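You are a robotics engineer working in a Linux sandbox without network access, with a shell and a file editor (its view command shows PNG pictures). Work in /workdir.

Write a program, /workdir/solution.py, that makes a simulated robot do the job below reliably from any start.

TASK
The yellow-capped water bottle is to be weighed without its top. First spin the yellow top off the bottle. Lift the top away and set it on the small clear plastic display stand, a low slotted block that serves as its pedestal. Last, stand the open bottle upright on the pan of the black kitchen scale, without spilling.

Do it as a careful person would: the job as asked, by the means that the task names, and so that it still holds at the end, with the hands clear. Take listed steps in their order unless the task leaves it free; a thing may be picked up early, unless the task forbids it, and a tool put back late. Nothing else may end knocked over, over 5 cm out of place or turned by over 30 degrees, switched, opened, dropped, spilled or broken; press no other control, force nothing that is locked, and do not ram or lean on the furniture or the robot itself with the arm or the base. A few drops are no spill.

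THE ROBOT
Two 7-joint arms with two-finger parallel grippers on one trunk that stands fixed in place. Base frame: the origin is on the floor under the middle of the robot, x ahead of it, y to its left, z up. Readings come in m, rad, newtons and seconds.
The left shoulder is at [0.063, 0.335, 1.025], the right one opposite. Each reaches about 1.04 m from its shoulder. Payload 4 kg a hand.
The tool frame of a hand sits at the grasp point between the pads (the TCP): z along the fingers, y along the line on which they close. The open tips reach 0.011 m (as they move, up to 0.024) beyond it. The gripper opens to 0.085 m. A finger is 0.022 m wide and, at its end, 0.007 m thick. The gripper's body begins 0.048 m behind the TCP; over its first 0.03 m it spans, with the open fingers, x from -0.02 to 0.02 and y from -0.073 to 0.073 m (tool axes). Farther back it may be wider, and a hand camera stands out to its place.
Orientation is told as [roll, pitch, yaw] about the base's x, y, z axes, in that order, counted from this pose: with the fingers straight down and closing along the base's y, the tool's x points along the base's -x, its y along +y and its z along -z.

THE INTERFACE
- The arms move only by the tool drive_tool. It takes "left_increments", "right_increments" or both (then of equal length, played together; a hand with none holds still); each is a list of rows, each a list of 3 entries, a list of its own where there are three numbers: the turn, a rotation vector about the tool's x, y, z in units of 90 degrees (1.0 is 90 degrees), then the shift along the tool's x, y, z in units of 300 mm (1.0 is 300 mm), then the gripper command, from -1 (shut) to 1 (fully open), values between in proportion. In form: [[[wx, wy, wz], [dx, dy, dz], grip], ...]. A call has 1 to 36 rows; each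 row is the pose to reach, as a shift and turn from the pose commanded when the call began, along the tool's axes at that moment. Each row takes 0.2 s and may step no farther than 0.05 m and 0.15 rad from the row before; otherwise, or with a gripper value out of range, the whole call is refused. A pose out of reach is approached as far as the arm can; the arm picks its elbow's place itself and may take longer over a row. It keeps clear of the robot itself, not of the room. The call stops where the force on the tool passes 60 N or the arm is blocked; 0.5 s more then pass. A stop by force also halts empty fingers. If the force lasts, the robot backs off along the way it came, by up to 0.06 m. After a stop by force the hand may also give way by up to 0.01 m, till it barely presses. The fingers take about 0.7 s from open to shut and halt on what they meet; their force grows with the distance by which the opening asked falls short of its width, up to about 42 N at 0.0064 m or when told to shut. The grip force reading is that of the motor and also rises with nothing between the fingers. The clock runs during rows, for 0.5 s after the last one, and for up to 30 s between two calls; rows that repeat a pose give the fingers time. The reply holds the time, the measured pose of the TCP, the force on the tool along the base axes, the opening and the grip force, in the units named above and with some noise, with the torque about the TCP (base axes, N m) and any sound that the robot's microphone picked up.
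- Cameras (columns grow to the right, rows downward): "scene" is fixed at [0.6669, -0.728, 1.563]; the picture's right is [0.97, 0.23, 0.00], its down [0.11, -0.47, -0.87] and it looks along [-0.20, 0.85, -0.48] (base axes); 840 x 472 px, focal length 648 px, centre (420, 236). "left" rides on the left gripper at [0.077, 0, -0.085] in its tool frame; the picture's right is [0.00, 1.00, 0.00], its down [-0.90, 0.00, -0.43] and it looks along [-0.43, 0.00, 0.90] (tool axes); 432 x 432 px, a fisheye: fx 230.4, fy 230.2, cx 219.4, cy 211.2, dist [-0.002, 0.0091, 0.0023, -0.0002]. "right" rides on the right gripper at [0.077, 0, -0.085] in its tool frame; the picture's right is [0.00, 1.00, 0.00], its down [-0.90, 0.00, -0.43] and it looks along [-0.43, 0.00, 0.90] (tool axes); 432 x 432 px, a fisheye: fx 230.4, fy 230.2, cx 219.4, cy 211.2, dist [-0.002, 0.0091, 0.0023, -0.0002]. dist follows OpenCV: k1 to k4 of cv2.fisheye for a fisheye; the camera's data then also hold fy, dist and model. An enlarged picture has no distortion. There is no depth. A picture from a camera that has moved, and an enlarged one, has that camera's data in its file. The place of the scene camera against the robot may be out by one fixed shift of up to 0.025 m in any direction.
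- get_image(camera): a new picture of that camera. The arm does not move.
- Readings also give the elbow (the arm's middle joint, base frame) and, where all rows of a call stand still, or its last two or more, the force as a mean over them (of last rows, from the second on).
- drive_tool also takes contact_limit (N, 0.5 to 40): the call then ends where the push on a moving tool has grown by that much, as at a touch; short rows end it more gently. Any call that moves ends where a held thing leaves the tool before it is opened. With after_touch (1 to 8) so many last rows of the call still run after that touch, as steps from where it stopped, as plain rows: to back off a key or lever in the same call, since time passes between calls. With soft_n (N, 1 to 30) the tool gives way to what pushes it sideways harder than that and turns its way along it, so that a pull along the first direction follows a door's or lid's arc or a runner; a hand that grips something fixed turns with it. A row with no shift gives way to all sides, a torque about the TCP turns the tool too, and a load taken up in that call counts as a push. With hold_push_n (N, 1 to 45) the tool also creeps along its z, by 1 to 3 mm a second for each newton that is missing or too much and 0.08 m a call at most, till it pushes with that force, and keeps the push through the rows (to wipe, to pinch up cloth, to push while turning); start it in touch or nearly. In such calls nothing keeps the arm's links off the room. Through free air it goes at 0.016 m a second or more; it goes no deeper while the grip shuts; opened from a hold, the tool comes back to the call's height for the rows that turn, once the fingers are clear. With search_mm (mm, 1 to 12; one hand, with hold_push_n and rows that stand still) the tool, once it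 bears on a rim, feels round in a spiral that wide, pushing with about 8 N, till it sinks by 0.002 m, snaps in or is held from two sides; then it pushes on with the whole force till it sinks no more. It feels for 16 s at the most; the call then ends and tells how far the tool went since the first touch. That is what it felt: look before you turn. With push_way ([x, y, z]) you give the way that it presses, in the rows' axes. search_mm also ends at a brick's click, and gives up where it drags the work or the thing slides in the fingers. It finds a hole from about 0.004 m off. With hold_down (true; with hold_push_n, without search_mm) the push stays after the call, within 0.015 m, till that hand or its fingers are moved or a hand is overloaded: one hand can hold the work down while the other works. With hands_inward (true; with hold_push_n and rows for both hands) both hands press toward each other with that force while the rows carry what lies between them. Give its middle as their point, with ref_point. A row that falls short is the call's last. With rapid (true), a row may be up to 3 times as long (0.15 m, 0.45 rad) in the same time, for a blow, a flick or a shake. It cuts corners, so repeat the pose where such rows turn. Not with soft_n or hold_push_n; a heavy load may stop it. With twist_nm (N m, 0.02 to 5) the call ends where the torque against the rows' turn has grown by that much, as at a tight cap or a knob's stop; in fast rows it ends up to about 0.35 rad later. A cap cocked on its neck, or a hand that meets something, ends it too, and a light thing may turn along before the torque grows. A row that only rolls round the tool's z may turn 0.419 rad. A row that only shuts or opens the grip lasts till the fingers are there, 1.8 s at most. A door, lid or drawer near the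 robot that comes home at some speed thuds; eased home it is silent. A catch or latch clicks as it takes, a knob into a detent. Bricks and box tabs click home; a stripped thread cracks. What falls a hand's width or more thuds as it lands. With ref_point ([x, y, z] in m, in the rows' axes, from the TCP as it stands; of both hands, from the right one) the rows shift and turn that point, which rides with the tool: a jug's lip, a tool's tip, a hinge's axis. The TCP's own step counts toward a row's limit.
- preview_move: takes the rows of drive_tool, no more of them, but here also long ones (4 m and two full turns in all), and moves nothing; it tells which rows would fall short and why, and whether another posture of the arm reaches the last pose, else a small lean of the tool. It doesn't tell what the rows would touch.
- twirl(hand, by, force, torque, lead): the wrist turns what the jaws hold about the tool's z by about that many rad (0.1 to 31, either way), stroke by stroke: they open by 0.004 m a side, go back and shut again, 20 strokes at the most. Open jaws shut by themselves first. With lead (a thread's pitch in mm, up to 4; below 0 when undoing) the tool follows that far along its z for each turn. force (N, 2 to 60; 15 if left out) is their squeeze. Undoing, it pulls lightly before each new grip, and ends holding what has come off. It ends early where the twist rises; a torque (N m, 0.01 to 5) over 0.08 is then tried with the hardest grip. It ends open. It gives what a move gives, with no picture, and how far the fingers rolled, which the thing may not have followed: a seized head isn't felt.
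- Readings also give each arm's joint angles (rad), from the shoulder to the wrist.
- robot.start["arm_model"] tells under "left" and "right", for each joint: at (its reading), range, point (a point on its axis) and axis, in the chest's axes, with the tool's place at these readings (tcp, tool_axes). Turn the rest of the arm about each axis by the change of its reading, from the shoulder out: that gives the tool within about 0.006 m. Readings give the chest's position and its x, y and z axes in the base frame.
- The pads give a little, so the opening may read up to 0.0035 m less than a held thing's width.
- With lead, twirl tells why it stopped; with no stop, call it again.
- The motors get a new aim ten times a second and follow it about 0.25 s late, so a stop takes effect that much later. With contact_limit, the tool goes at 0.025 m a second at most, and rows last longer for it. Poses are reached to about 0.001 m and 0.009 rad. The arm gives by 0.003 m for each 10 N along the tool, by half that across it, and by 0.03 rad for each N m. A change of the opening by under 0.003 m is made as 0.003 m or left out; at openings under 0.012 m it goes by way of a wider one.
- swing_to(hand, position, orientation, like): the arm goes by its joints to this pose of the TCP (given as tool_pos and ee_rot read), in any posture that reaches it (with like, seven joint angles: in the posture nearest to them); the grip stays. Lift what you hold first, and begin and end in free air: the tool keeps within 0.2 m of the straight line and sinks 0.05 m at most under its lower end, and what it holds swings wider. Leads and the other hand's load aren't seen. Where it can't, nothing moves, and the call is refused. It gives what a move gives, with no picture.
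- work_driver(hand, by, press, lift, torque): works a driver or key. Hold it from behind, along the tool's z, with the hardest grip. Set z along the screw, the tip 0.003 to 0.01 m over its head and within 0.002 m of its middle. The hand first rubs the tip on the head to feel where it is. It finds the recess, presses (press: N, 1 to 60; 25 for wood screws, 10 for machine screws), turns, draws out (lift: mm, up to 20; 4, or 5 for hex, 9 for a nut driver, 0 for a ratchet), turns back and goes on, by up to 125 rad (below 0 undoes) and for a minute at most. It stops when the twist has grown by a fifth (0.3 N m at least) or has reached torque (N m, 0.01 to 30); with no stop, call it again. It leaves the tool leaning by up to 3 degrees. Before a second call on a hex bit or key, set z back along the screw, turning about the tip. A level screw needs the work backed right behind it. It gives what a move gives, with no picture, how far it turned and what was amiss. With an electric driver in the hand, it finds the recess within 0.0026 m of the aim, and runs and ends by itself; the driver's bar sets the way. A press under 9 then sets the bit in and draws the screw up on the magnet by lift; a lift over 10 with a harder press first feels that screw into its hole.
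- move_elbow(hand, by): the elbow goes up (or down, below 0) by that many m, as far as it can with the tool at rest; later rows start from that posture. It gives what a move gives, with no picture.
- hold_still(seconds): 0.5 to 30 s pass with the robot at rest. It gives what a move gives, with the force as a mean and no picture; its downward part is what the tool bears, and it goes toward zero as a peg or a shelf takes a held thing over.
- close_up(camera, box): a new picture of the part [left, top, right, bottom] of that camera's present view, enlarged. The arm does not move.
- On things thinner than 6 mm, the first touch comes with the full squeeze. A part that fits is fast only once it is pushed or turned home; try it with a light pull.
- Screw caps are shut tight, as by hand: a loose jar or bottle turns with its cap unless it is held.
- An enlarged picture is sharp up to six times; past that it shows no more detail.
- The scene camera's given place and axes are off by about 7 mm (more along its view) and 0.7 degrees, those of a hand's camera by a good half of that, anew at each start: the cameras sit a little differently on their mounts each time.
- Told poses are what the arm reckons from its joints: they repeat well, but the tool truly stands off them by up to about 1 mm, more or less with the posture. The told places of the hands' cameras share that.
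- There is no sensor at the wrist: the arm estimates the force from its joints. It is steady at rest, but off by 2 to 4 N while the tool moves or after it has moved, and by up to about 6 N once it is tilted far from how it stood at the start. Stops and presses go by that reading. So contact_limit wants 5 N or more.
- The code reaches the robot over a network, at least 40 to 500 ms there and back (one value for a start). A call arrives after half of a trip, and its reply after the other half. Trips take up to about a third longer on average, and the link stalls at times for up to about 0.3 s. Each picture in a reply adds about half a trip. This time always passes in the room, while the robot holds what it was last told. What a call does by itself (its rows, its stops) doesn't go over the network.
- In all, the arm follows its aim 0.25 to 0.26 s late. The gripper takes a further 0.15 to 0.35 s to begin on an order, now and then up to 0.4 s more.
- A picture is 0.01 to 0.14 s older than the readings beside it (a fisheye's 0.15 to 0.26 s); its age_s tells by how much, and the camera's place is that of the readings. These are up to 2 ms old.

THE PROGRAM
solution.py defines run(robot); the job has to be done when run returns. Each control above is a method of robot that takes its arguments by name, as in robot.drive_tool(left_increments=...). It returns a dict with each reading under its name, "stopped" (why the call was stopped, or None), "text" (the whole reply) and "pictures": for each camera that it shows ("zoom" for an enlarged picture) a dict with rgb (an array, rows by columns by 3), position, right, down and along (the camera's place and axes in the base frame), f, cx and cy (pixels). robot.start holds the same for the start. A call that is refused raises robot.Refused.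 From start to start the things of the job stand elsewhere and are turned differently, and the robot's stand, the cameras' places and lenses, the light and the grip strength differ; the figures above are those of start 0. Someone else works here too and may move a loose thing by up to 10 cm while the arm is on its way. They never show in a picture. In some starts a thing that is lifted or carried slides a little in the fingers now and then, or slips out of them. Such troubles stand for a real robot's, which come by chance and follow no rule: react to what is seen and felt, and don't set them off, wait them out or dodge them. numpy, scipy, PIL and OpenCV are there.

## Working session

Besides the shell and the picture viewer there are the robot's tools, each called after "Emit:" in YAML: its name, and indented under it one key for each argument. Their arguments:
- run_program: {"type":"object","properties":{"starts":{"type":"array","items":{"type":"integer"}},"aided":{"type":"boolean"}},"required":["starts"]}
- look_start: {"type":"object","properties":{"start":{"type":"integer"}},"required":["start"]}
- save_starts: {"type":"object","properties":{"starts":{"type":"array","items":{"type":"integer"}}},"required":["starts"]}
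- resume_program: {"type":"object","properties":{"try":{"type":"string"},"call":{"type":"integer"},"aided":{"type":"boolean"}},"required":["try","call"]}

Start 0 reads:
time_s: 0.0
left_tool_pos: [0.3576, 0.1164, 1.234]
left_ee_rot: [0.0, 0.0, 0.0]
left_ft_force: [0.0, 0.0, 0.0]
left_wrist_torque: [0.0, 0.0, 0.0]
left_width: 0.0853
left_gripper_force: 0.0
left_joint angles: [0.517, 0.171, -0.134, 1.065, 0.024, 1.908, 2.499]
left_elbow: [0.124, 0.3, 1.4401]
right_tool_pos: [0.3551, -0.1245, 1.2339]
right_ee_rot: [0.0, 0.0, -0.002]
right_ft_force: [0.0, 0.0, 0.0]
right_wrist_torque: [0.0, 0.0, 0.0]
right_width: 0.0853
right_gripper_force: 0.1
right_joint angles: [0.559, 0.152, -0.061, 1.087, 0.01, 1.904, 2.525]
right_elbow: [0.116, -0.301, 1.4409]
chest position: [-0.0, 0.0001, 1.0249]
chest axes: [[1.0, -0.0004, 0.0], [0.0004, 1.0, 0.0], [0.0, 0.0, 1.0]]
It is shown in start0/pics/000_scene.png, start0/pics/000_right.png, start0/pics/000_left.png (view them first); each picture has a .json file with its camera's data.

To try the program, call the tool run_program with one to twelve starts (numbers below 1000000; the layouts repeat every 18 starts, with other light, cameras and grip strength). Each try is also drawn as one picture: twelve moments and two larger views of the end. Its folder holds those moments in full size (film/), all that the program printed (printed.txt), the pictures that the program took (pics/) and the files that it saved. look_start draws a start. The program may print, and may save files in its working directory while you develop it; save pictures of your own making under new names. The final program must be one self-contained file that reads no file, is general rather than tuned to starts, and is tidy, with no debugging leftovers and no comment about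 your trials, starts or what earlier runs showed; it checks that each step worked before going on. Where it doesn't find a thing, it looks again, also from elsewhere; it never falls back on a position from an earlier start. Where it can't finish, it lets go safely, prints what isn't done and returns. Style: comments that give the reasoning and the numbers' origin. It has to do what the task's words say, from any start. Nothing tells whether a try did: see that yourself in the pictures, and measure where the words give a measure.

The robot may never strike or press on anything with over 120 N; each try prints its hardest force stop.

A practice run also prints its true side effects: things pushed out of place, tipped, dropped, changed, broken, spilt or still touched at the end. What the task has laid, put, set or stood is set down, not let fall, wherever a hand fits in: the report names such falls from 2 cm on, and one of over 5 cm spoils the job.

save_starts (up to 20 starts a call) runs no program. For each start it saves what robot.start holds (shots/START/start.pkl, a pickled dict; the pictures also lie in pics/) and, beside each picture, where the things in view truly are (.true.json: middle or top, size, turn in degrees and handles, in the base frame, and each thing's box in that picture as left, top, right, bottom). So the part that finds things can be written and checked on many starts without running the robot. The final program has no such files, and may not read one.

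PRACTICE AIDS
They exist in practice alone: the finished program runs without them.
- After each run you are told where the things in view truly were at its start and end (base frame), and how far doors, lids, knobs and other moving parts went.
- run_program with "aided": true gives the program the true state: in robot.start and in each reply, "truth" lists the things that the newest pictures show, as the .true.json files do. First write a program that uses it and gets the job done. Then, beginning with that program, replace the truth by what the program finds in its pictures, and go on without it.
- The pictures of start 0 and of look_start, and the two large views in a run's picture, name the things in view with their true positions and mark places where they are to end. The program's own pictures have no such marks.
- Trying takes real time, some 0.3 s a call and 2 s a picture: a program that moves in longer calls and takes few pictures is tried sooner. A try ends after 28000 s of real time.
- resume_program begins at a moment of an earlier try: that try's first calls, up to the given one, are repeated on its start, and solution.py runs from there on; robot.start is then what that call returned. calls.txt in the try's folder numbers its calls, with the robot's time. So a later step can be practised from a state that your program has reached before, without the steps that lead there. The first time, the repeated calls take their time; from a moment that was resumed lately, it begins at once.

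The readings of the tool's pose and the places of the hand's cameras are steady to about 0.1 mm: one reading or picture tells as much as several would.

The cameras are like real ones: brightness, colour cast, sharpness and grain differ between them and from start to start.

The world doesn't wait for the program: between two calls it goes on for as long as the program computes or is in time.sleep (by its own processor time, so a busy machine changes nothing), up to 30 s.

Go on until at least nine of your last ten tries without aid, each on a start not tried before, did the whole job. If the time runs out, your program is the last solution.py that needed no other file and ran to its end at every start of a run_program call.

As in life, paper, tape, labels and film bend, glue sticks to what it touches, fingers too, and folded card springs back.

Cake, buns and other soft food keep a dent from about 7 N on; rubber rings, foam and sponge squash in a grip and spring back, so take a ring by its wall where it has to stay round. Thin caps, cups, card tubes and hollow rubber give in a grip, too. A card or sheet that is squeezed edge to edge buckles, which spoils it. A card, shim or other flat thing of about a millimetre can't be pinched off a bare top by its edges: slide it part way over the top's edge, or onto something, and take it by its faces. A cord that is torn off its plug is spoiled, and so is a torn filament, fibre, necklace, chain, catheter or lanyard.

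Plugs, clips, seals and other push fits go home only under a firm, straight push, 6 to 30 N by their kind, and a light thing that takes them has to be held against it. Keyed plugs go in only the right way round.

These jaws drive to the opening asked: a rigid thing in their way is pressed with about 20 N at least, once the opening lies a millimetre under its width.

```bash
cd /workdir; ls -laR . | head -50; cat start0/pics/*.json; nproc; python3 -c "import cv2, scipy, numpy; print(cv2.__version__, scipy.__version__, numpy.__version__)"
```

```text
.:
total 16
drwxr-xr-x  4 agent agent 4096 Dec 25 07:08 .
drwxr-xr-x 22 root  root  4096 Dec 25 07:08 ..
drwxr-xr-x  2 agent agent 4096 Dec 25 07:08 pics
drwxr-xr-x  3 agent agent 4096 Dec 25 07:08 start0

./pics:
total 8
drwxr-xr-x 2 agent agent 4096 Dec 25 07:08 .
drwxr-xr-x 4 agent agent 4096 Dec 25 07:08 ..

./start0:
total 12
drwxr-xr-x 3 agent agent 4096 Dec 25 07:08 .
drwxr-xr-x 4 agent agent 4096 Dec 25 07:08 ..
drwxr-xr-x 2 agent agent 4096 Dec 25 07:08 pics

./start0/pics:
total 1076
drwxr-xr-x 2 agent agent   4096 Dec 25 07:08 .
drwxr-xr-x 3 agent agent   4096 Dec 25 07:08 ..
-rw-r--r-- 1 agent agent    272 Jan  1  1970 000_left.json
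-rw-r--r-- 1 agent agent 258767 Jan  1  1970 000_left.png
-rw-r--r-- 1 agent agent    271 Jan  1  1970 000_right.json
-rw-r--r-- 1 agent agent 226931 Jan  1  1970 000_right.png
-rw-r--r-- 1 agent agent    195 Jan  1  1970 000_scene.json
-rw-r--r-- 1 agent agent 586145 Jan  1  1970 000_scene.png
{"position": [0.2814, 0.1168, 1.3195], "right": [-0.0006, 1.0, 0.0017], "down": [0.9029, -0.0001, 0.4298], "along": [0.4298, 0.0018, -0.9029], "f": 230.4, "cx": 219.4, "cy": 211.2, "fy": 230.2, "dist": [-0.002, 0.0091, 0.0023, -0.0002], "model": "fisheye", "age_s": 0.198}{"position": [0.2778, -0.1242, 1.3186], "right": [-0.0006, 1.0, 0.001], "down": [0.9031, 0.0001, 0.4295], "along": [0.4295, 0.0011, -0.9031], "f": 230.4, "cx": 219.4, "cy": 211.2, "fy": 230.2, "dist": [-0.002, 0.0091, 0.0023, -0.0002], "model": "fisheye", "age_s": 0.247}{"position": [0.6669, -0.728, 1.563], "right": [0.9722, 0.234, 0.0], "down": [0.1133, -0.4708, -0.8749], "along": [-0.2047, 0.8506, -0.4842], "f": 648.4, "cx": 420.0, "cy": 236.0, "age_s": 0.041}2
4.12.0 1.16.1 2.3.5
```

View /workdir/start0/pics/000_scene.png

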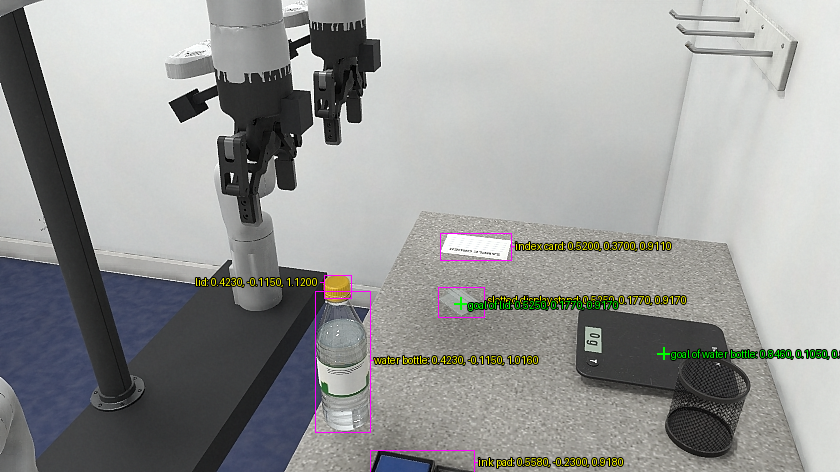

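View /workdir/start0/pics/000_right.png

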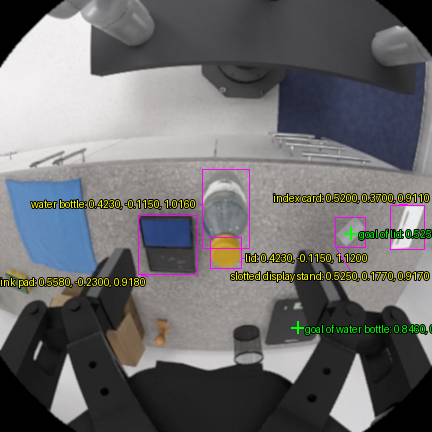

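View /workdir/start0/pics/000_left.png

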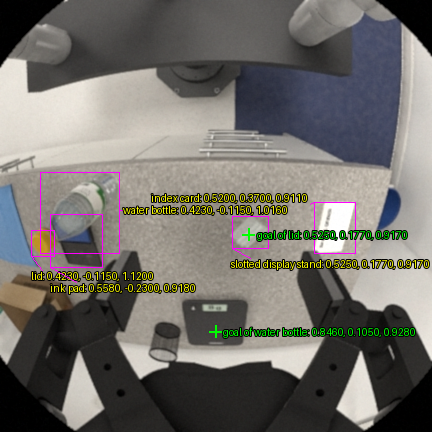

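Emit:
save_starts:
  starts: [0,1,2,3,4,5,6,7,8,9,10,11,12,13,14,15,16,17]

```text
shots/0: start.pkl, pics/000_scene.true.json, pics/000_right.true.json, pics/000_left.true.json
shots/1: start.pkl, pics/000_scene.true.json, pics/000_right.true.json, pics/000_left.true.json
shots/2: start.pkl, pics/000_scene.true.json, pics/000_right.true.json, pics/000_left.true.json
shots/3: start.pkl, pics/000_scene.true.json, pics/000_right.true.json, pics/000_left.true.json
shots/4: start.pkl, pics/000_scene.true.json, pics/000_right.true.json, pics/000_left.true.json
shots/5: start.pkl, pics/000_scene.true.json, pics/000_right.true.json, pics/000_left.true.json
shots/6: start.pkl, pics/000_scene.true.json, pics/000_right.true.json, pics/000_left.true.json
shots/7: start.pkl, pics/000_scene.true.json, pics/000_right.true.json, pics/000_left.true.json
shots/8: start.pkl, pics/000_scene.true.json, pics/000_right.true.json, pics/000_left.true.json
shots/9: start.pkl, pics/000_scene.true.json, pics/000_right.true.json, pics/000_left.true.json
shots/10: start.pkl, pics/000_scene.true.json, pics/000_right.true.json, pics/000_left.true.json
shots/11: start.pkl, pics/000_scene.true.json, pics/000_right.true.json, pics/000_left.true.json
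shots/12: start.pkl, pics/000_scene.true.json, pics/000_right.true.json, pics/000_left.true.json
shots/13: start.pkl, pics/000_scene.true.json, pics/000_right.true.json, pics/000_left.true.json
shots/14: start.pkl, pics/000_scene.true.json, pics/000_right.true.json, pics/000_left.true.json
shots/15: start.pkl, pics/000_scene.true.json, pics/000_right.true.json, pics/000_left.true.json
shots/16: start.pkl, pics/000_scene.true.json, pics/000_right.true.json, pics/000_left.true.json
shots/17: start.pkl, pics/000_scene.true.json, pics/000_right.true.json, pics/000_left.true.json
```

```bash
cd /workdir; ls -R shots/0; cat shots/0/pics/*.true.json; python3 -c "
import pickle
d=pickle.load(open('shots/0/start.pkl','rb'))
for k,v in d.items():
    if k=='pictures':
        for c,p in v.items(): print(c,{a:(b if a!='rgb' else b.shape) for a,b in p.items()})
    else: print(k,repr(v))
"
```

```text
shots/0:
pics
start.pkl

shots/0/pics:
000_left.json
000_left.png
000_left.true.json
000_right.json
000_right.png
000_right.true.json
000_scene.json
000_scene.png
000_scene.true.json
{"time_s": 0.0, "things": [{"name": "water bottle", "centre": [0.423, -0.115, 1.016], "size": [0.064, 0.064, 0.213], "yaw": 149.0, "tilt": 0, "foot_top_z": [0.91, 1.123], "box": [40, 172, 119, 253]}, {"name": "lid", "centre": [0.423, -0.115, 1.12], "size": [0.032, 0.032, 0.013], "yaw": 149.0, "tilt": 0, "foot_top_z": [1.113, 1.126], "box": [31, 230, 54, 256]}, {"name": "slotted display stand", "centre": [0.525, 0.177, 0.917], "size": [0.062, 0.05, 0.014], "yaw": 140.0, "tilt": 0, "foot_top_z": [0.91, 0.924], "box": [232, 216, 268, 248]}, {"name": "kitchen scale pan", "top": [0.846, 0.105, 0.928], "size": [0.146, 0.14], "yaw": -90.0}, {"name": "ink pad", "centre": [0.558, -0.23, 0.918], "size": [0.11, 0.144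, 0.016], "yaw": -90.0, "tilt": 0, "foot_top_z": [0.91, 0.926], "box": [50, 214, 102, 267]}, {"name": "index card", "centre": [0.52, 0.37, 0.911], "size": [0.127, 0.076, 0.002], "yaw": 180.0, "tilt": 0, "foot_top_z": [0.91, 0.912], "box": [314, 202, 355, 253]}]}{"time_s": 0.0, "things": [{"name": "water bottle", "centre": [0.423, -0.115, 1.016], "size": [0.064, 0.064, 0.213], "yaw": 149.0, "tilt": 0, "foot_top_z": [0.91, 1.123], "box": [202, 169, 249, 248]}, {"name": "lid", "centre": [0.423, -0.115, 1.12], "size": [0.032, 0.032, 0.013], "yaw": 149.0, "tilt": 0, "foot_top_z": [1.113, 1.126], "box": [210, 237, 241, 268]}, {"name": "slotted display stand", "centre": [0.525, 0.177, 0.917], "size": [0.062, 0.05, 0.014], "yaw": 140.0, "tilt": 0, "foot_top_z": [0.91, 0.924], "box": [335, 217, 365, 247]}, {"name": "kitchen scale pan", "top": [0.846, 0.105, 0.928], "size": [0.146, 0.14], "yaw": -90.0}, {"name": "ink pad", "centre": [0.558, -0.23, 0.918], "size": [0.11, 0.144, 0.016], "yaw": -90.0, "tilt": 0, "foot_top_z": [0.91, 0.926], "box": [138, 215, 197, 274]}, {"name": "index card", "centre": [0.52, 0.37, 0.911], "size": [0.127, 0.076, 0.002], "yaw": 180.0, "tilt": 0, "foot_top_z": [0.91, 0.912], "box": [390, 205, 424, 249]}]}{"time_s": 0.0, "things": [{"name": "water bottle", "centre": [0.423, -0.115, 1.016], "size": [0.064, 0.064, 0.213], "yaw": 149.0, "tilt": 0, "foot_top_z": [0.91, 1.123], "box": [315, 291, 370, 432]}, {"name": "lid", "centre": [0.423, -0.115, 1.12], "size": [0.032, 0.032, 0.013], "yaw": 149.0, "tilt": 0, "foot_top_z": [1.113, 1.126], "box": [324, 275, 351, 298]}, {"name": "slotted display stand", "centre": [0.525, 0.177, 0.917], "size": [0.062, 0.05, 0.014], "yaw": 140.0, "tilt": 0, "foot_top_z": [0.91, 0.924], "box": [438, 287, 484, 317]}, {"name": "kitchen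 scale pan", "top": [0.846, 0.105, 0.928], "size": [0.146, 0.14], "yaw": -90.0}, {"name": "ink pad", "centre": [0.558, -0.23, 0.918], "size": [0.11, 0.144, 0.016], "yaw": -90.0, "tilt": 0, "foot_top_z": [0.91, 0.926], "box": [370, 450, 474, 472]}, {"name": "index card", "centre": [0.52, 0.37, 0.911], "size": [0.127, 0.076, 0.002], "yaw": 180.0, "tilt": 0, "foot_top_z": [0.91, 0.912], "box": [440, 233, 511, 260]}]}stopped None
text 'time_s: 0.0\nleft_tool_pos: [0.3576, 0.1164, 1.234]\nleft_ee_rot: [0.0, 0.0, 0.0]\nleft_ft_force: [0.0, 0.0, 0.0]\nleft_wrist_torque: [0.0, 0.0, 0.0]\nleft_width: 0.0853\nleft_gripper_force: 0.0\nleft_joint angles: [0.517, 0.171, -0.134, 1.065, 0.024, 1.908, 2.499]\nleft_elbow: [0.124, 0.3, 1.4401]\nright_tool_pos: [0.3551, -0.1245, 1.2339]\nright_ee_rot: [0.0, 0.0, -0.002]\nright_ft_force: [0.0, 0.0, 0.0]\nright_wrist_torque: [0.0, 0.0, 0.0]\nright_width: 0.0853\nright_gripper_force: 0.1\nright_joint angles: [0.559, 0.152, -0.061, 1.087, 0.01, 1.904, 2.525]\nright_elbow: [0.116, -0.301, 1.4409]\nchest position: [-0.0, 0.0001, 1.0249]\nchest axes: [[1.0, -0.0004, 0.0], [0.0004, 1.0, 0.0], [0.0, 0.0, 1.0]]'
time_s 0.0
left_tool_pos [0.3576, 0.1164, 1.234]
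left_ee_rot [0.0, 0.0, 0.0]
left_ft_force [0.0, 0.0, 0.0]
left_wrist_torque [0.0, 0.0, 0.0]
left_width 0.0853
left_gripper_force 0.0
left_joint angles [0.517, 0.171, -0.134, 1.065, 0.024, 1.908, 2.499]
left_elbow [0.124, 0.3, 1.4401]
right_tool_pos [0.3551, -0.1245, 1.2339]
right_ee_rot [0.0, 0.0, -0.002]
right_ft_force [0.0, 0.0, 0.0]
right_wrist_torque [0.0, 0.0, 0.0]
right_width 0.0853
right_gripper_force 0.1
right_joint angles [0.559, 0.152, -0.061, 1.087, 0.01, 1.904, 2.525]
right_elbow [0.116, -0.301, 1.4409]
chest position [-0.0, 0.0001, 1.0249]
chest axes [[1.0, -0.0004, 0.0], [0.0004, 1.0, 0.0], [0.0, 0.0, 1.0]]
scene {'position': array([ 0.6669, -0.728 ,  1.563 ]), 'right': array([0.9722, 0.234 , 0.    ]), 'down': array([ 0.1133, -0.4708, -0.8749]), 'along': array([-0.2047,  0.8506, -0.4842]), 'f': 648.4, 'cx': 420.0, 'cy': 236.0, 'age_s': 0.041, 'rgb': (472, 840, 3)}
right {'position': array([ 0.2778, -0.1242,  1.3186]), 'right': array([-6.e-04,  1.e+00,  1.e-03]), 'down': array([9.031e-01, 1.000e-04, 4.295e-01]), 'along': array([ 0.4295,  0.0011, -0.9031]), 'f': 230.4, 'cx': 219.4, 'cy': 211.2, 'fy': 230.2, 'dist': array([-0.002 ,  0.0091,  0.0023, -0.0002]), 'model': 'fisheye', 'age_s': 0.247, 'rgb': (432, 432, 3)}
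left {'position': array([0.2814, 0.1168, 1.3195]), 'right': array([-6.0e-04,  1.0e+00,  1.7e-03]), 'down': array([ 9.029e-01, -1.000e-04,  4.298e-01]), 'along': array([ 0.4298,  0.0018, -0.9029]), 'f': 230.4, 'cx': 219.4, 'cy': 211.2, 'fy': 230.2, 'dist': array([-0.002 ,  0.0091,  0.0023, -0.0002]), 'model': 'fisheye', 'age_s': 0.198, 'rgb': (432, 432, 3)}
arm_model {'left': {'at': [0.51714, 0.17104, -0.13509, 1.06517, 0.02426, 1.9073, 2.49966], 'range': [[-3.05433, 3.05433], [-2.19911, 2.19911], [-3.05433, 3.05433], [0.03491, 2.53073], [-3.05433, 3.05433], [-2.04204, 2.04204], [-3.05433, 3.05433]], 'point': [[0.06, 0.33, -0.1284], [0.0627, 0.3347, 0.0], [0.0969, 0.3225, 0.2073], [0.1242, 0.2997, 0.4148], [0.2779, 0.1768, 0.4837], [0.3578, 0.1167, 0.5186], [0.3577, 0.1166, 0.3511]], 'axis': [[0.0, 0.0, -1.0], [0.4945, 0.8692, 0.0], [0.1479, -0.0841, 0.9854], [0.6053, 0.7957, -0.0229], [0.7559, -0.5656, 0.3298], [0.5991, 0.8007, 0.0], [-0.0003, 0.0002, -1.0]], 'slides': [False, False, False, False, False, False, False], 'tcp': [0.3577, 0.1167, 0.2091], 'tool_axes': [[-1.0, 0.0005, 0.0003], [0.0005, 1.0, 0.0002], [-0.0003, 0.0002, -1.0]]}, 'right': {'at': [0.55833, 0.15115, -0.06074, 1.08786, 0.00977, 1.90381, 2.52567], 'range': [[-3.05433, 3.05433], [-2.19911, 2.19911], [-3.05433, 3.05433], [0.03491, 2.53073], [-3.05433, 3.05433], [-2.04204, 2.04204], [-3.05433, 3.05433]], 'point': [[0.06, -0.33, -0.1284], [0.0628, -0.3346, 0.0], [0.0931, -0.3232, 0.208], [0.1162, -0.3012, 0.416], [0.2734, -0.1823, 0.484], [0.3551, -0.1244, 0.5186], [0.3549, -0.1243, 0.3511]], 'axis': [[0.0, 0.0, 1.0], [-0.5298, 0.8481, 0.0], [-0.1276, -0.0797, -0.9886], [-0.5797, 0.8148, 0.0091], [-0.772, -0.5457, -0.326], [-0.5772, 0.8166, -0.0001], [0.0006, 0.0006, 1.0]], 'slides': [False, False, False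, False, False, False, False], 'tcp': [0.3548, -0.1244, 0.2091], 'tool_axes': [[-1.0, 0.0006, 0.0006], [0.0006, 1.0, -0.0006], [-0.0006, -0.0006, -1.0]]}}
```

```bash
cd /workdir; mkdir -p dev; cat > dev/mont.py <<'E'
import pickle, numpy as np, cv2
ims=[]
for s in range(18):
    d=pickle.load(open(f'shots/{s}/start.pkl','rb'))
    im=d['pictures']['scene']['rgb'][:,:,::-1].copy()
    cv2.putText(im,str(s),(10,30),0,1,(0,0,255),2)
    ims.append(im)
for k in range(3):
    g=ims[k*6:k*6+6]
    cv2.imwrite(f'dev/scene{k}.png',np.vstack([np.hstack(g[i:i+2]) for i in (0,2,4)]))
E
python3 dev/mont.py
```

```text
(no output)
```

View /workdir/dev/scene0.png

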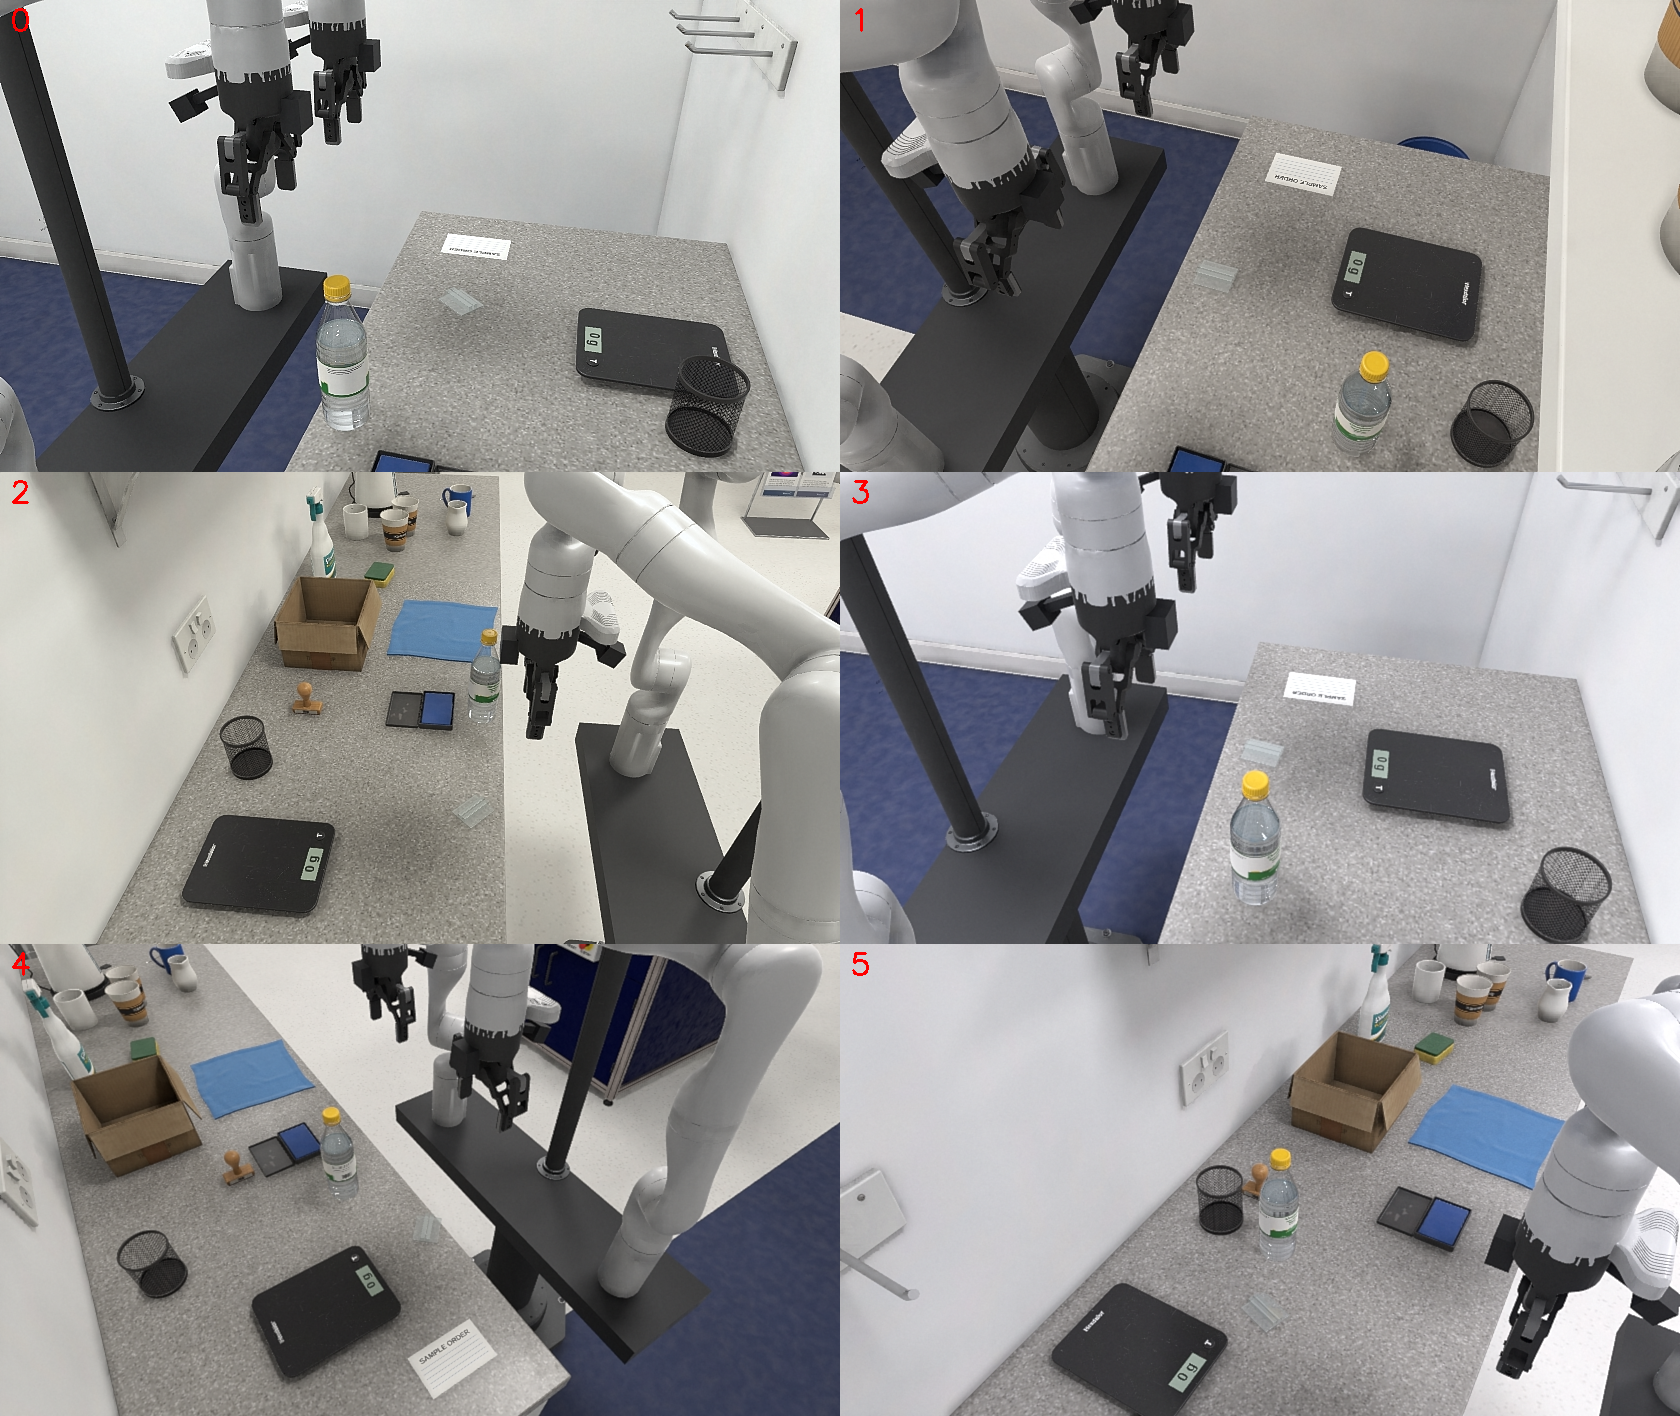

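View /workdir/dev/scene1.png

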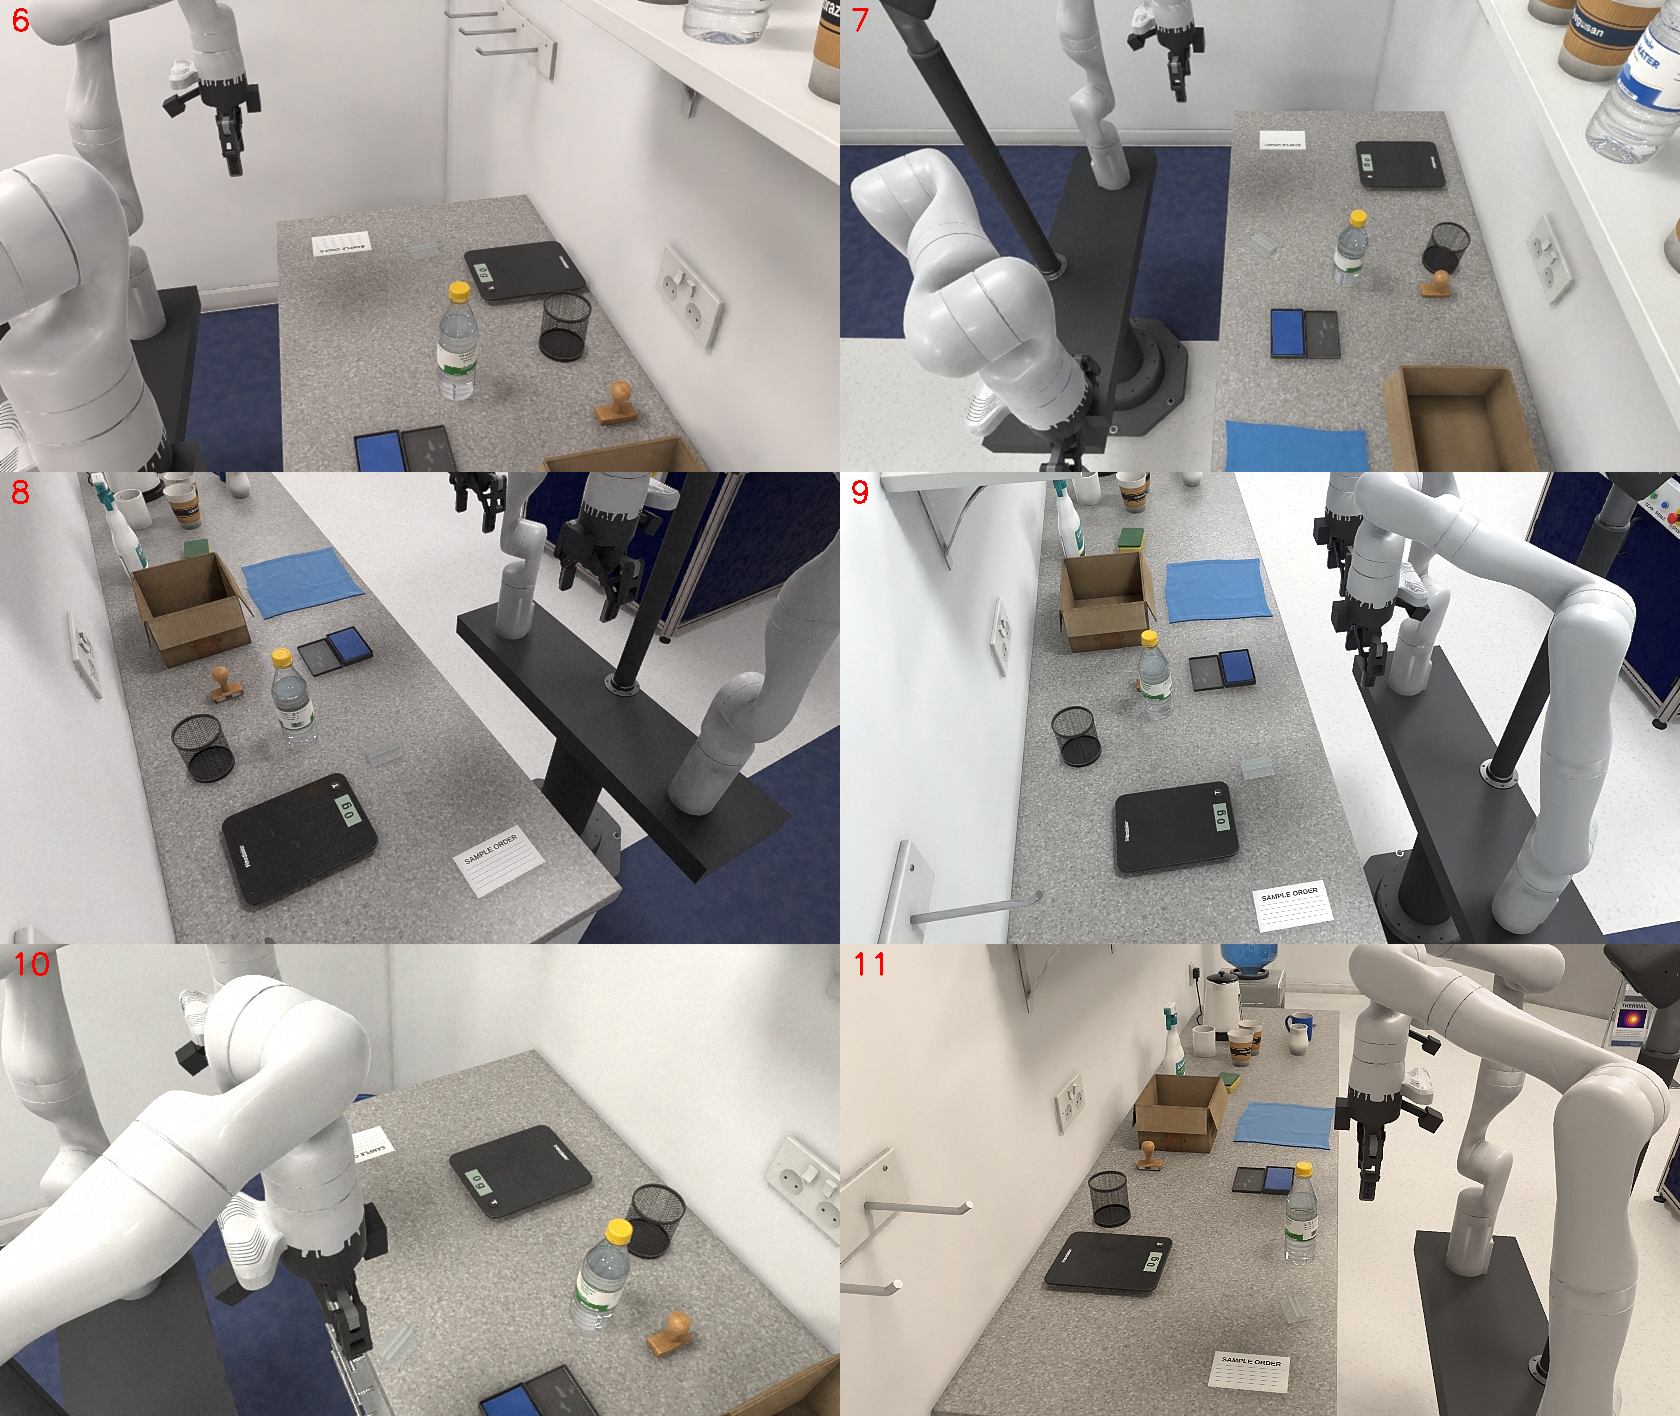

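View /workdir/dev/scene2.png

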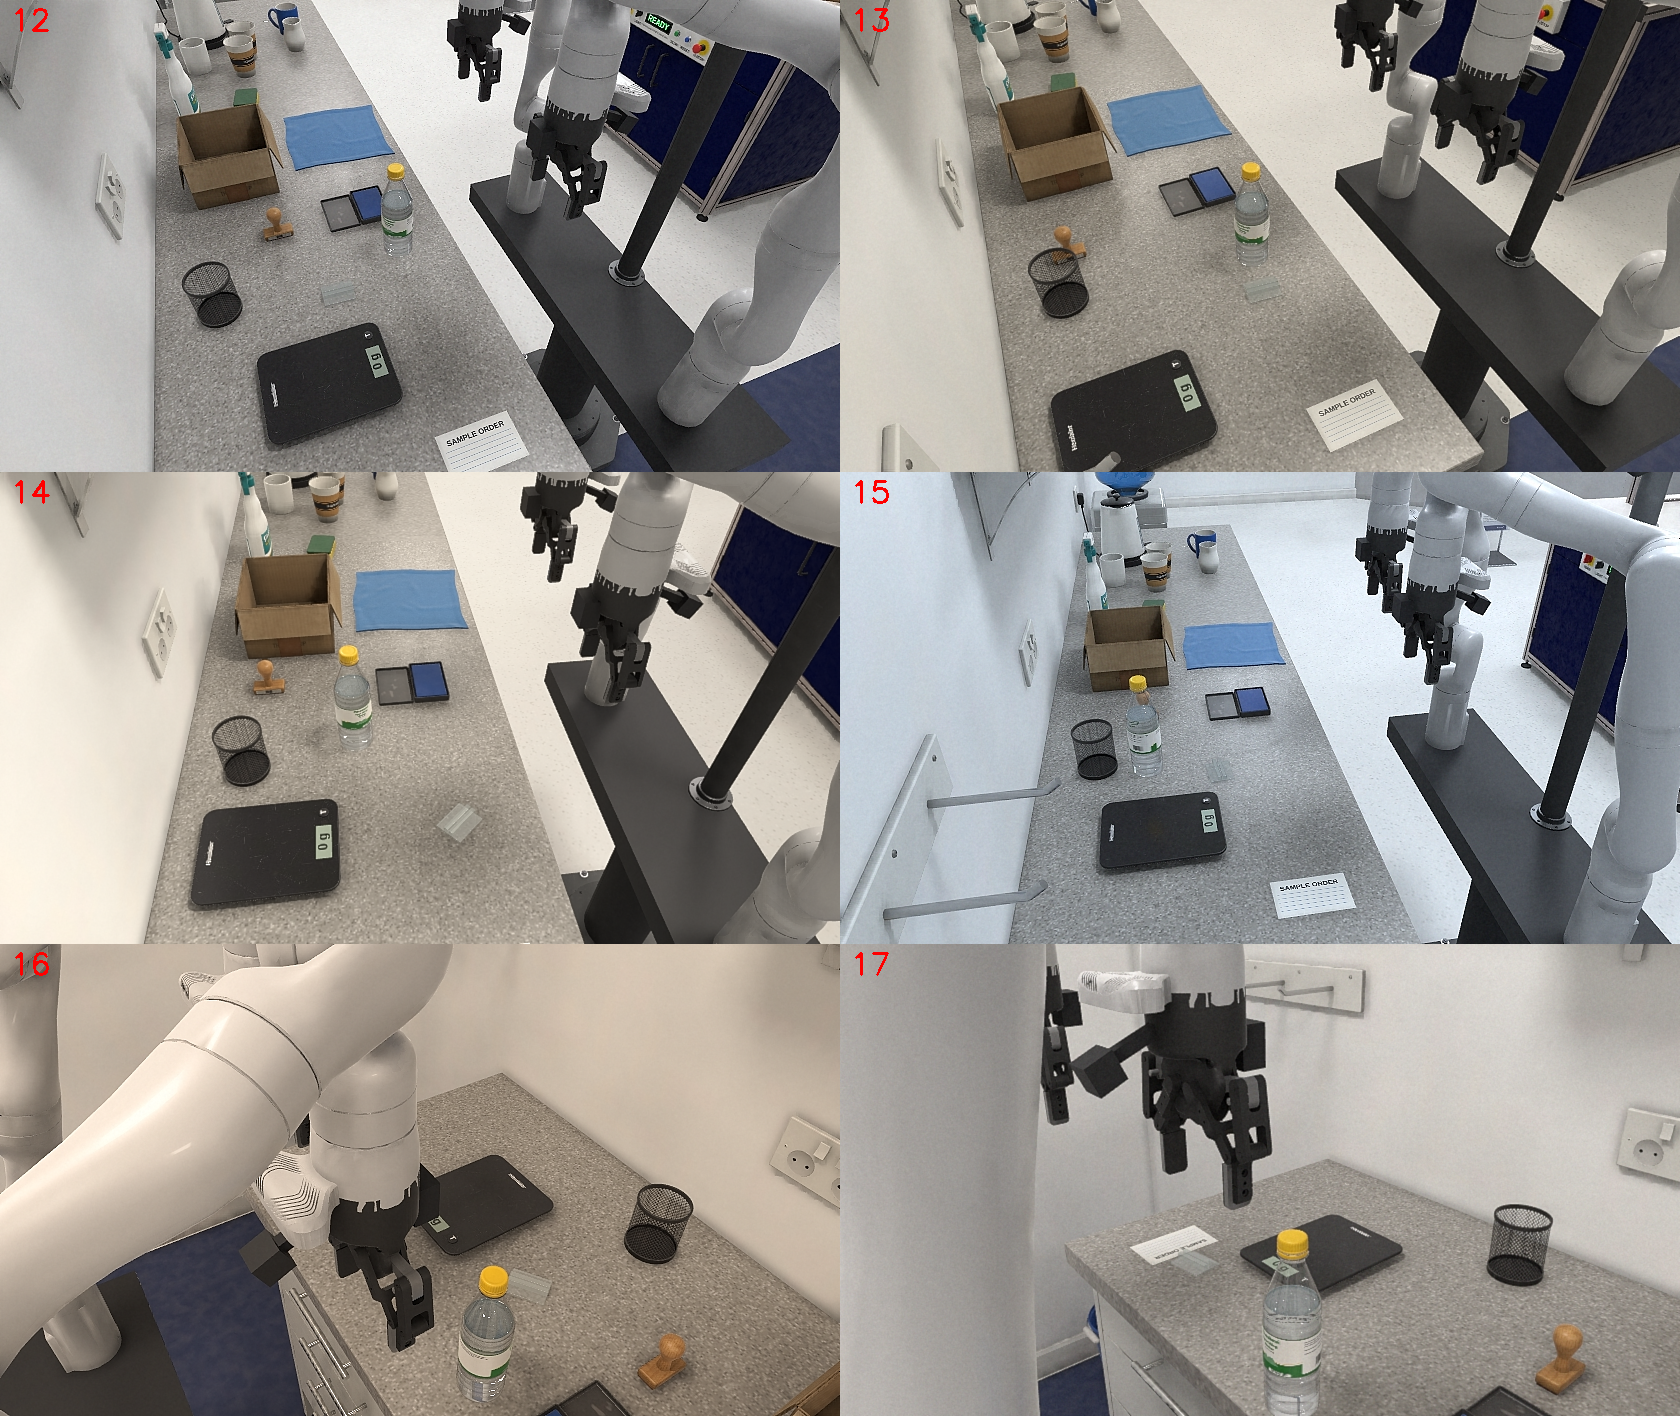

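```bash
cd /workdir; cat > dev/tr.py <<'E'
import pickle, json, sys
def truth(s):
    T={}
    for c in ('scene','left','right'):
        for t in json.load(open(f'/workdir/shots/{s}/pics/000_{c}.true.json'))['things']:
            T.setdefault(t['name'],t).setdefault('cams',[]).append(c[0])
    return T
if __name__=='__main__':
  for s in map(int,sys.argv[1:]):
    d=pickle.load(open(f'/workdir/shots/{s}/start.pkl','rb'))
    print(s,'L',d['left_tool_pos'],'R',d['right_tool_pos'],'chest',d['chest position'],'cam',d['pictures']['scene']['position'])
    for n,t in truth(s).items():
        print('   ',n,t.get('centre',t.get('top')),t['size'],t['yaw'],t.get('foot_top_z'),''.join(t['cams']))
E
python3 dev/tr.py $(seq 0 17)
```

```text
0 L [0.3576, 0.1164, 1.234] R [0.3551, -0.1245, 1.2339] chest [-0.0, 0.0001, 1.0249] cam [ 0.6669 -0.728   1.563 ]
    water bottle [0.423, -0.115, 1.016] [0.064, 0.064, 0.213] 149.0 [0.91, 1.123] slr
    lid [0.423, -0.115, 1.12] [0.032, 0.032, 0.013] 149.0 [1.113, 1.126] slr
    slotted display stand [0.525, 0.177, 0.917] [0.062, 0.05, 0.014] 140.0 [0.91, 0.924] slr
    kitchen scale pan [0.846, 0.105, 0.928] [0.146, 0.14] -90.0 None slr
    ink pad [0.558, -0.23, 0.918] [0.11, 0.144, 0.016] -90.0 [0.91, 0.926] slr
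    index card [0.52, 0.37, 0.911] [0.127, 0.076, 0.002] 180.0 [0.91, 0.912] slr
1 L [0.3576, 0.1167, 1.2341] R [0.3339, -0.1733, 1.2338] chest [0.0001, -0.0, 1.0247] cam [ 0.6861 -0.496   1.7967]
    water bottle [0.711, -0.136, 1.016] [0.064, 0.064, 0.213] 6.0 [0.91, 1.123] slr
    lid [0.711, -0.136, 1.12] [0.032, 0.032, 0.013] 6.0 [1.113, 1.126] slr
    slotted display stand [0.441, 0.057, 0.917] [0.062, 0.05, 0.014] 178.0 [0.91, 0.924] slr
    kitchen scale pan [0.759, 0.13, 0.928] [0.146, 0.14] -90.0 None slr
    ink pad [0.558, -0.28, 0.918] [0.11, 0.144, 0.016] -90.0 [0.91, 0.926] slr
    index card [0.52, 0.32, 0.911] [0.127, 0.076, 0.002] 180.0 [0.91, 0.912] slrTraceback (most recent call last):
  File "/workdir/dev/tr.py", line 13, in <module>
    print('   ',n,t.get('centre',t.get('top')),t['size'],t['yaw'],t.get('foot_top_z'),''.join(t['cams']))
                                               ~^^^^^^^^
KeyError: 'size'
```

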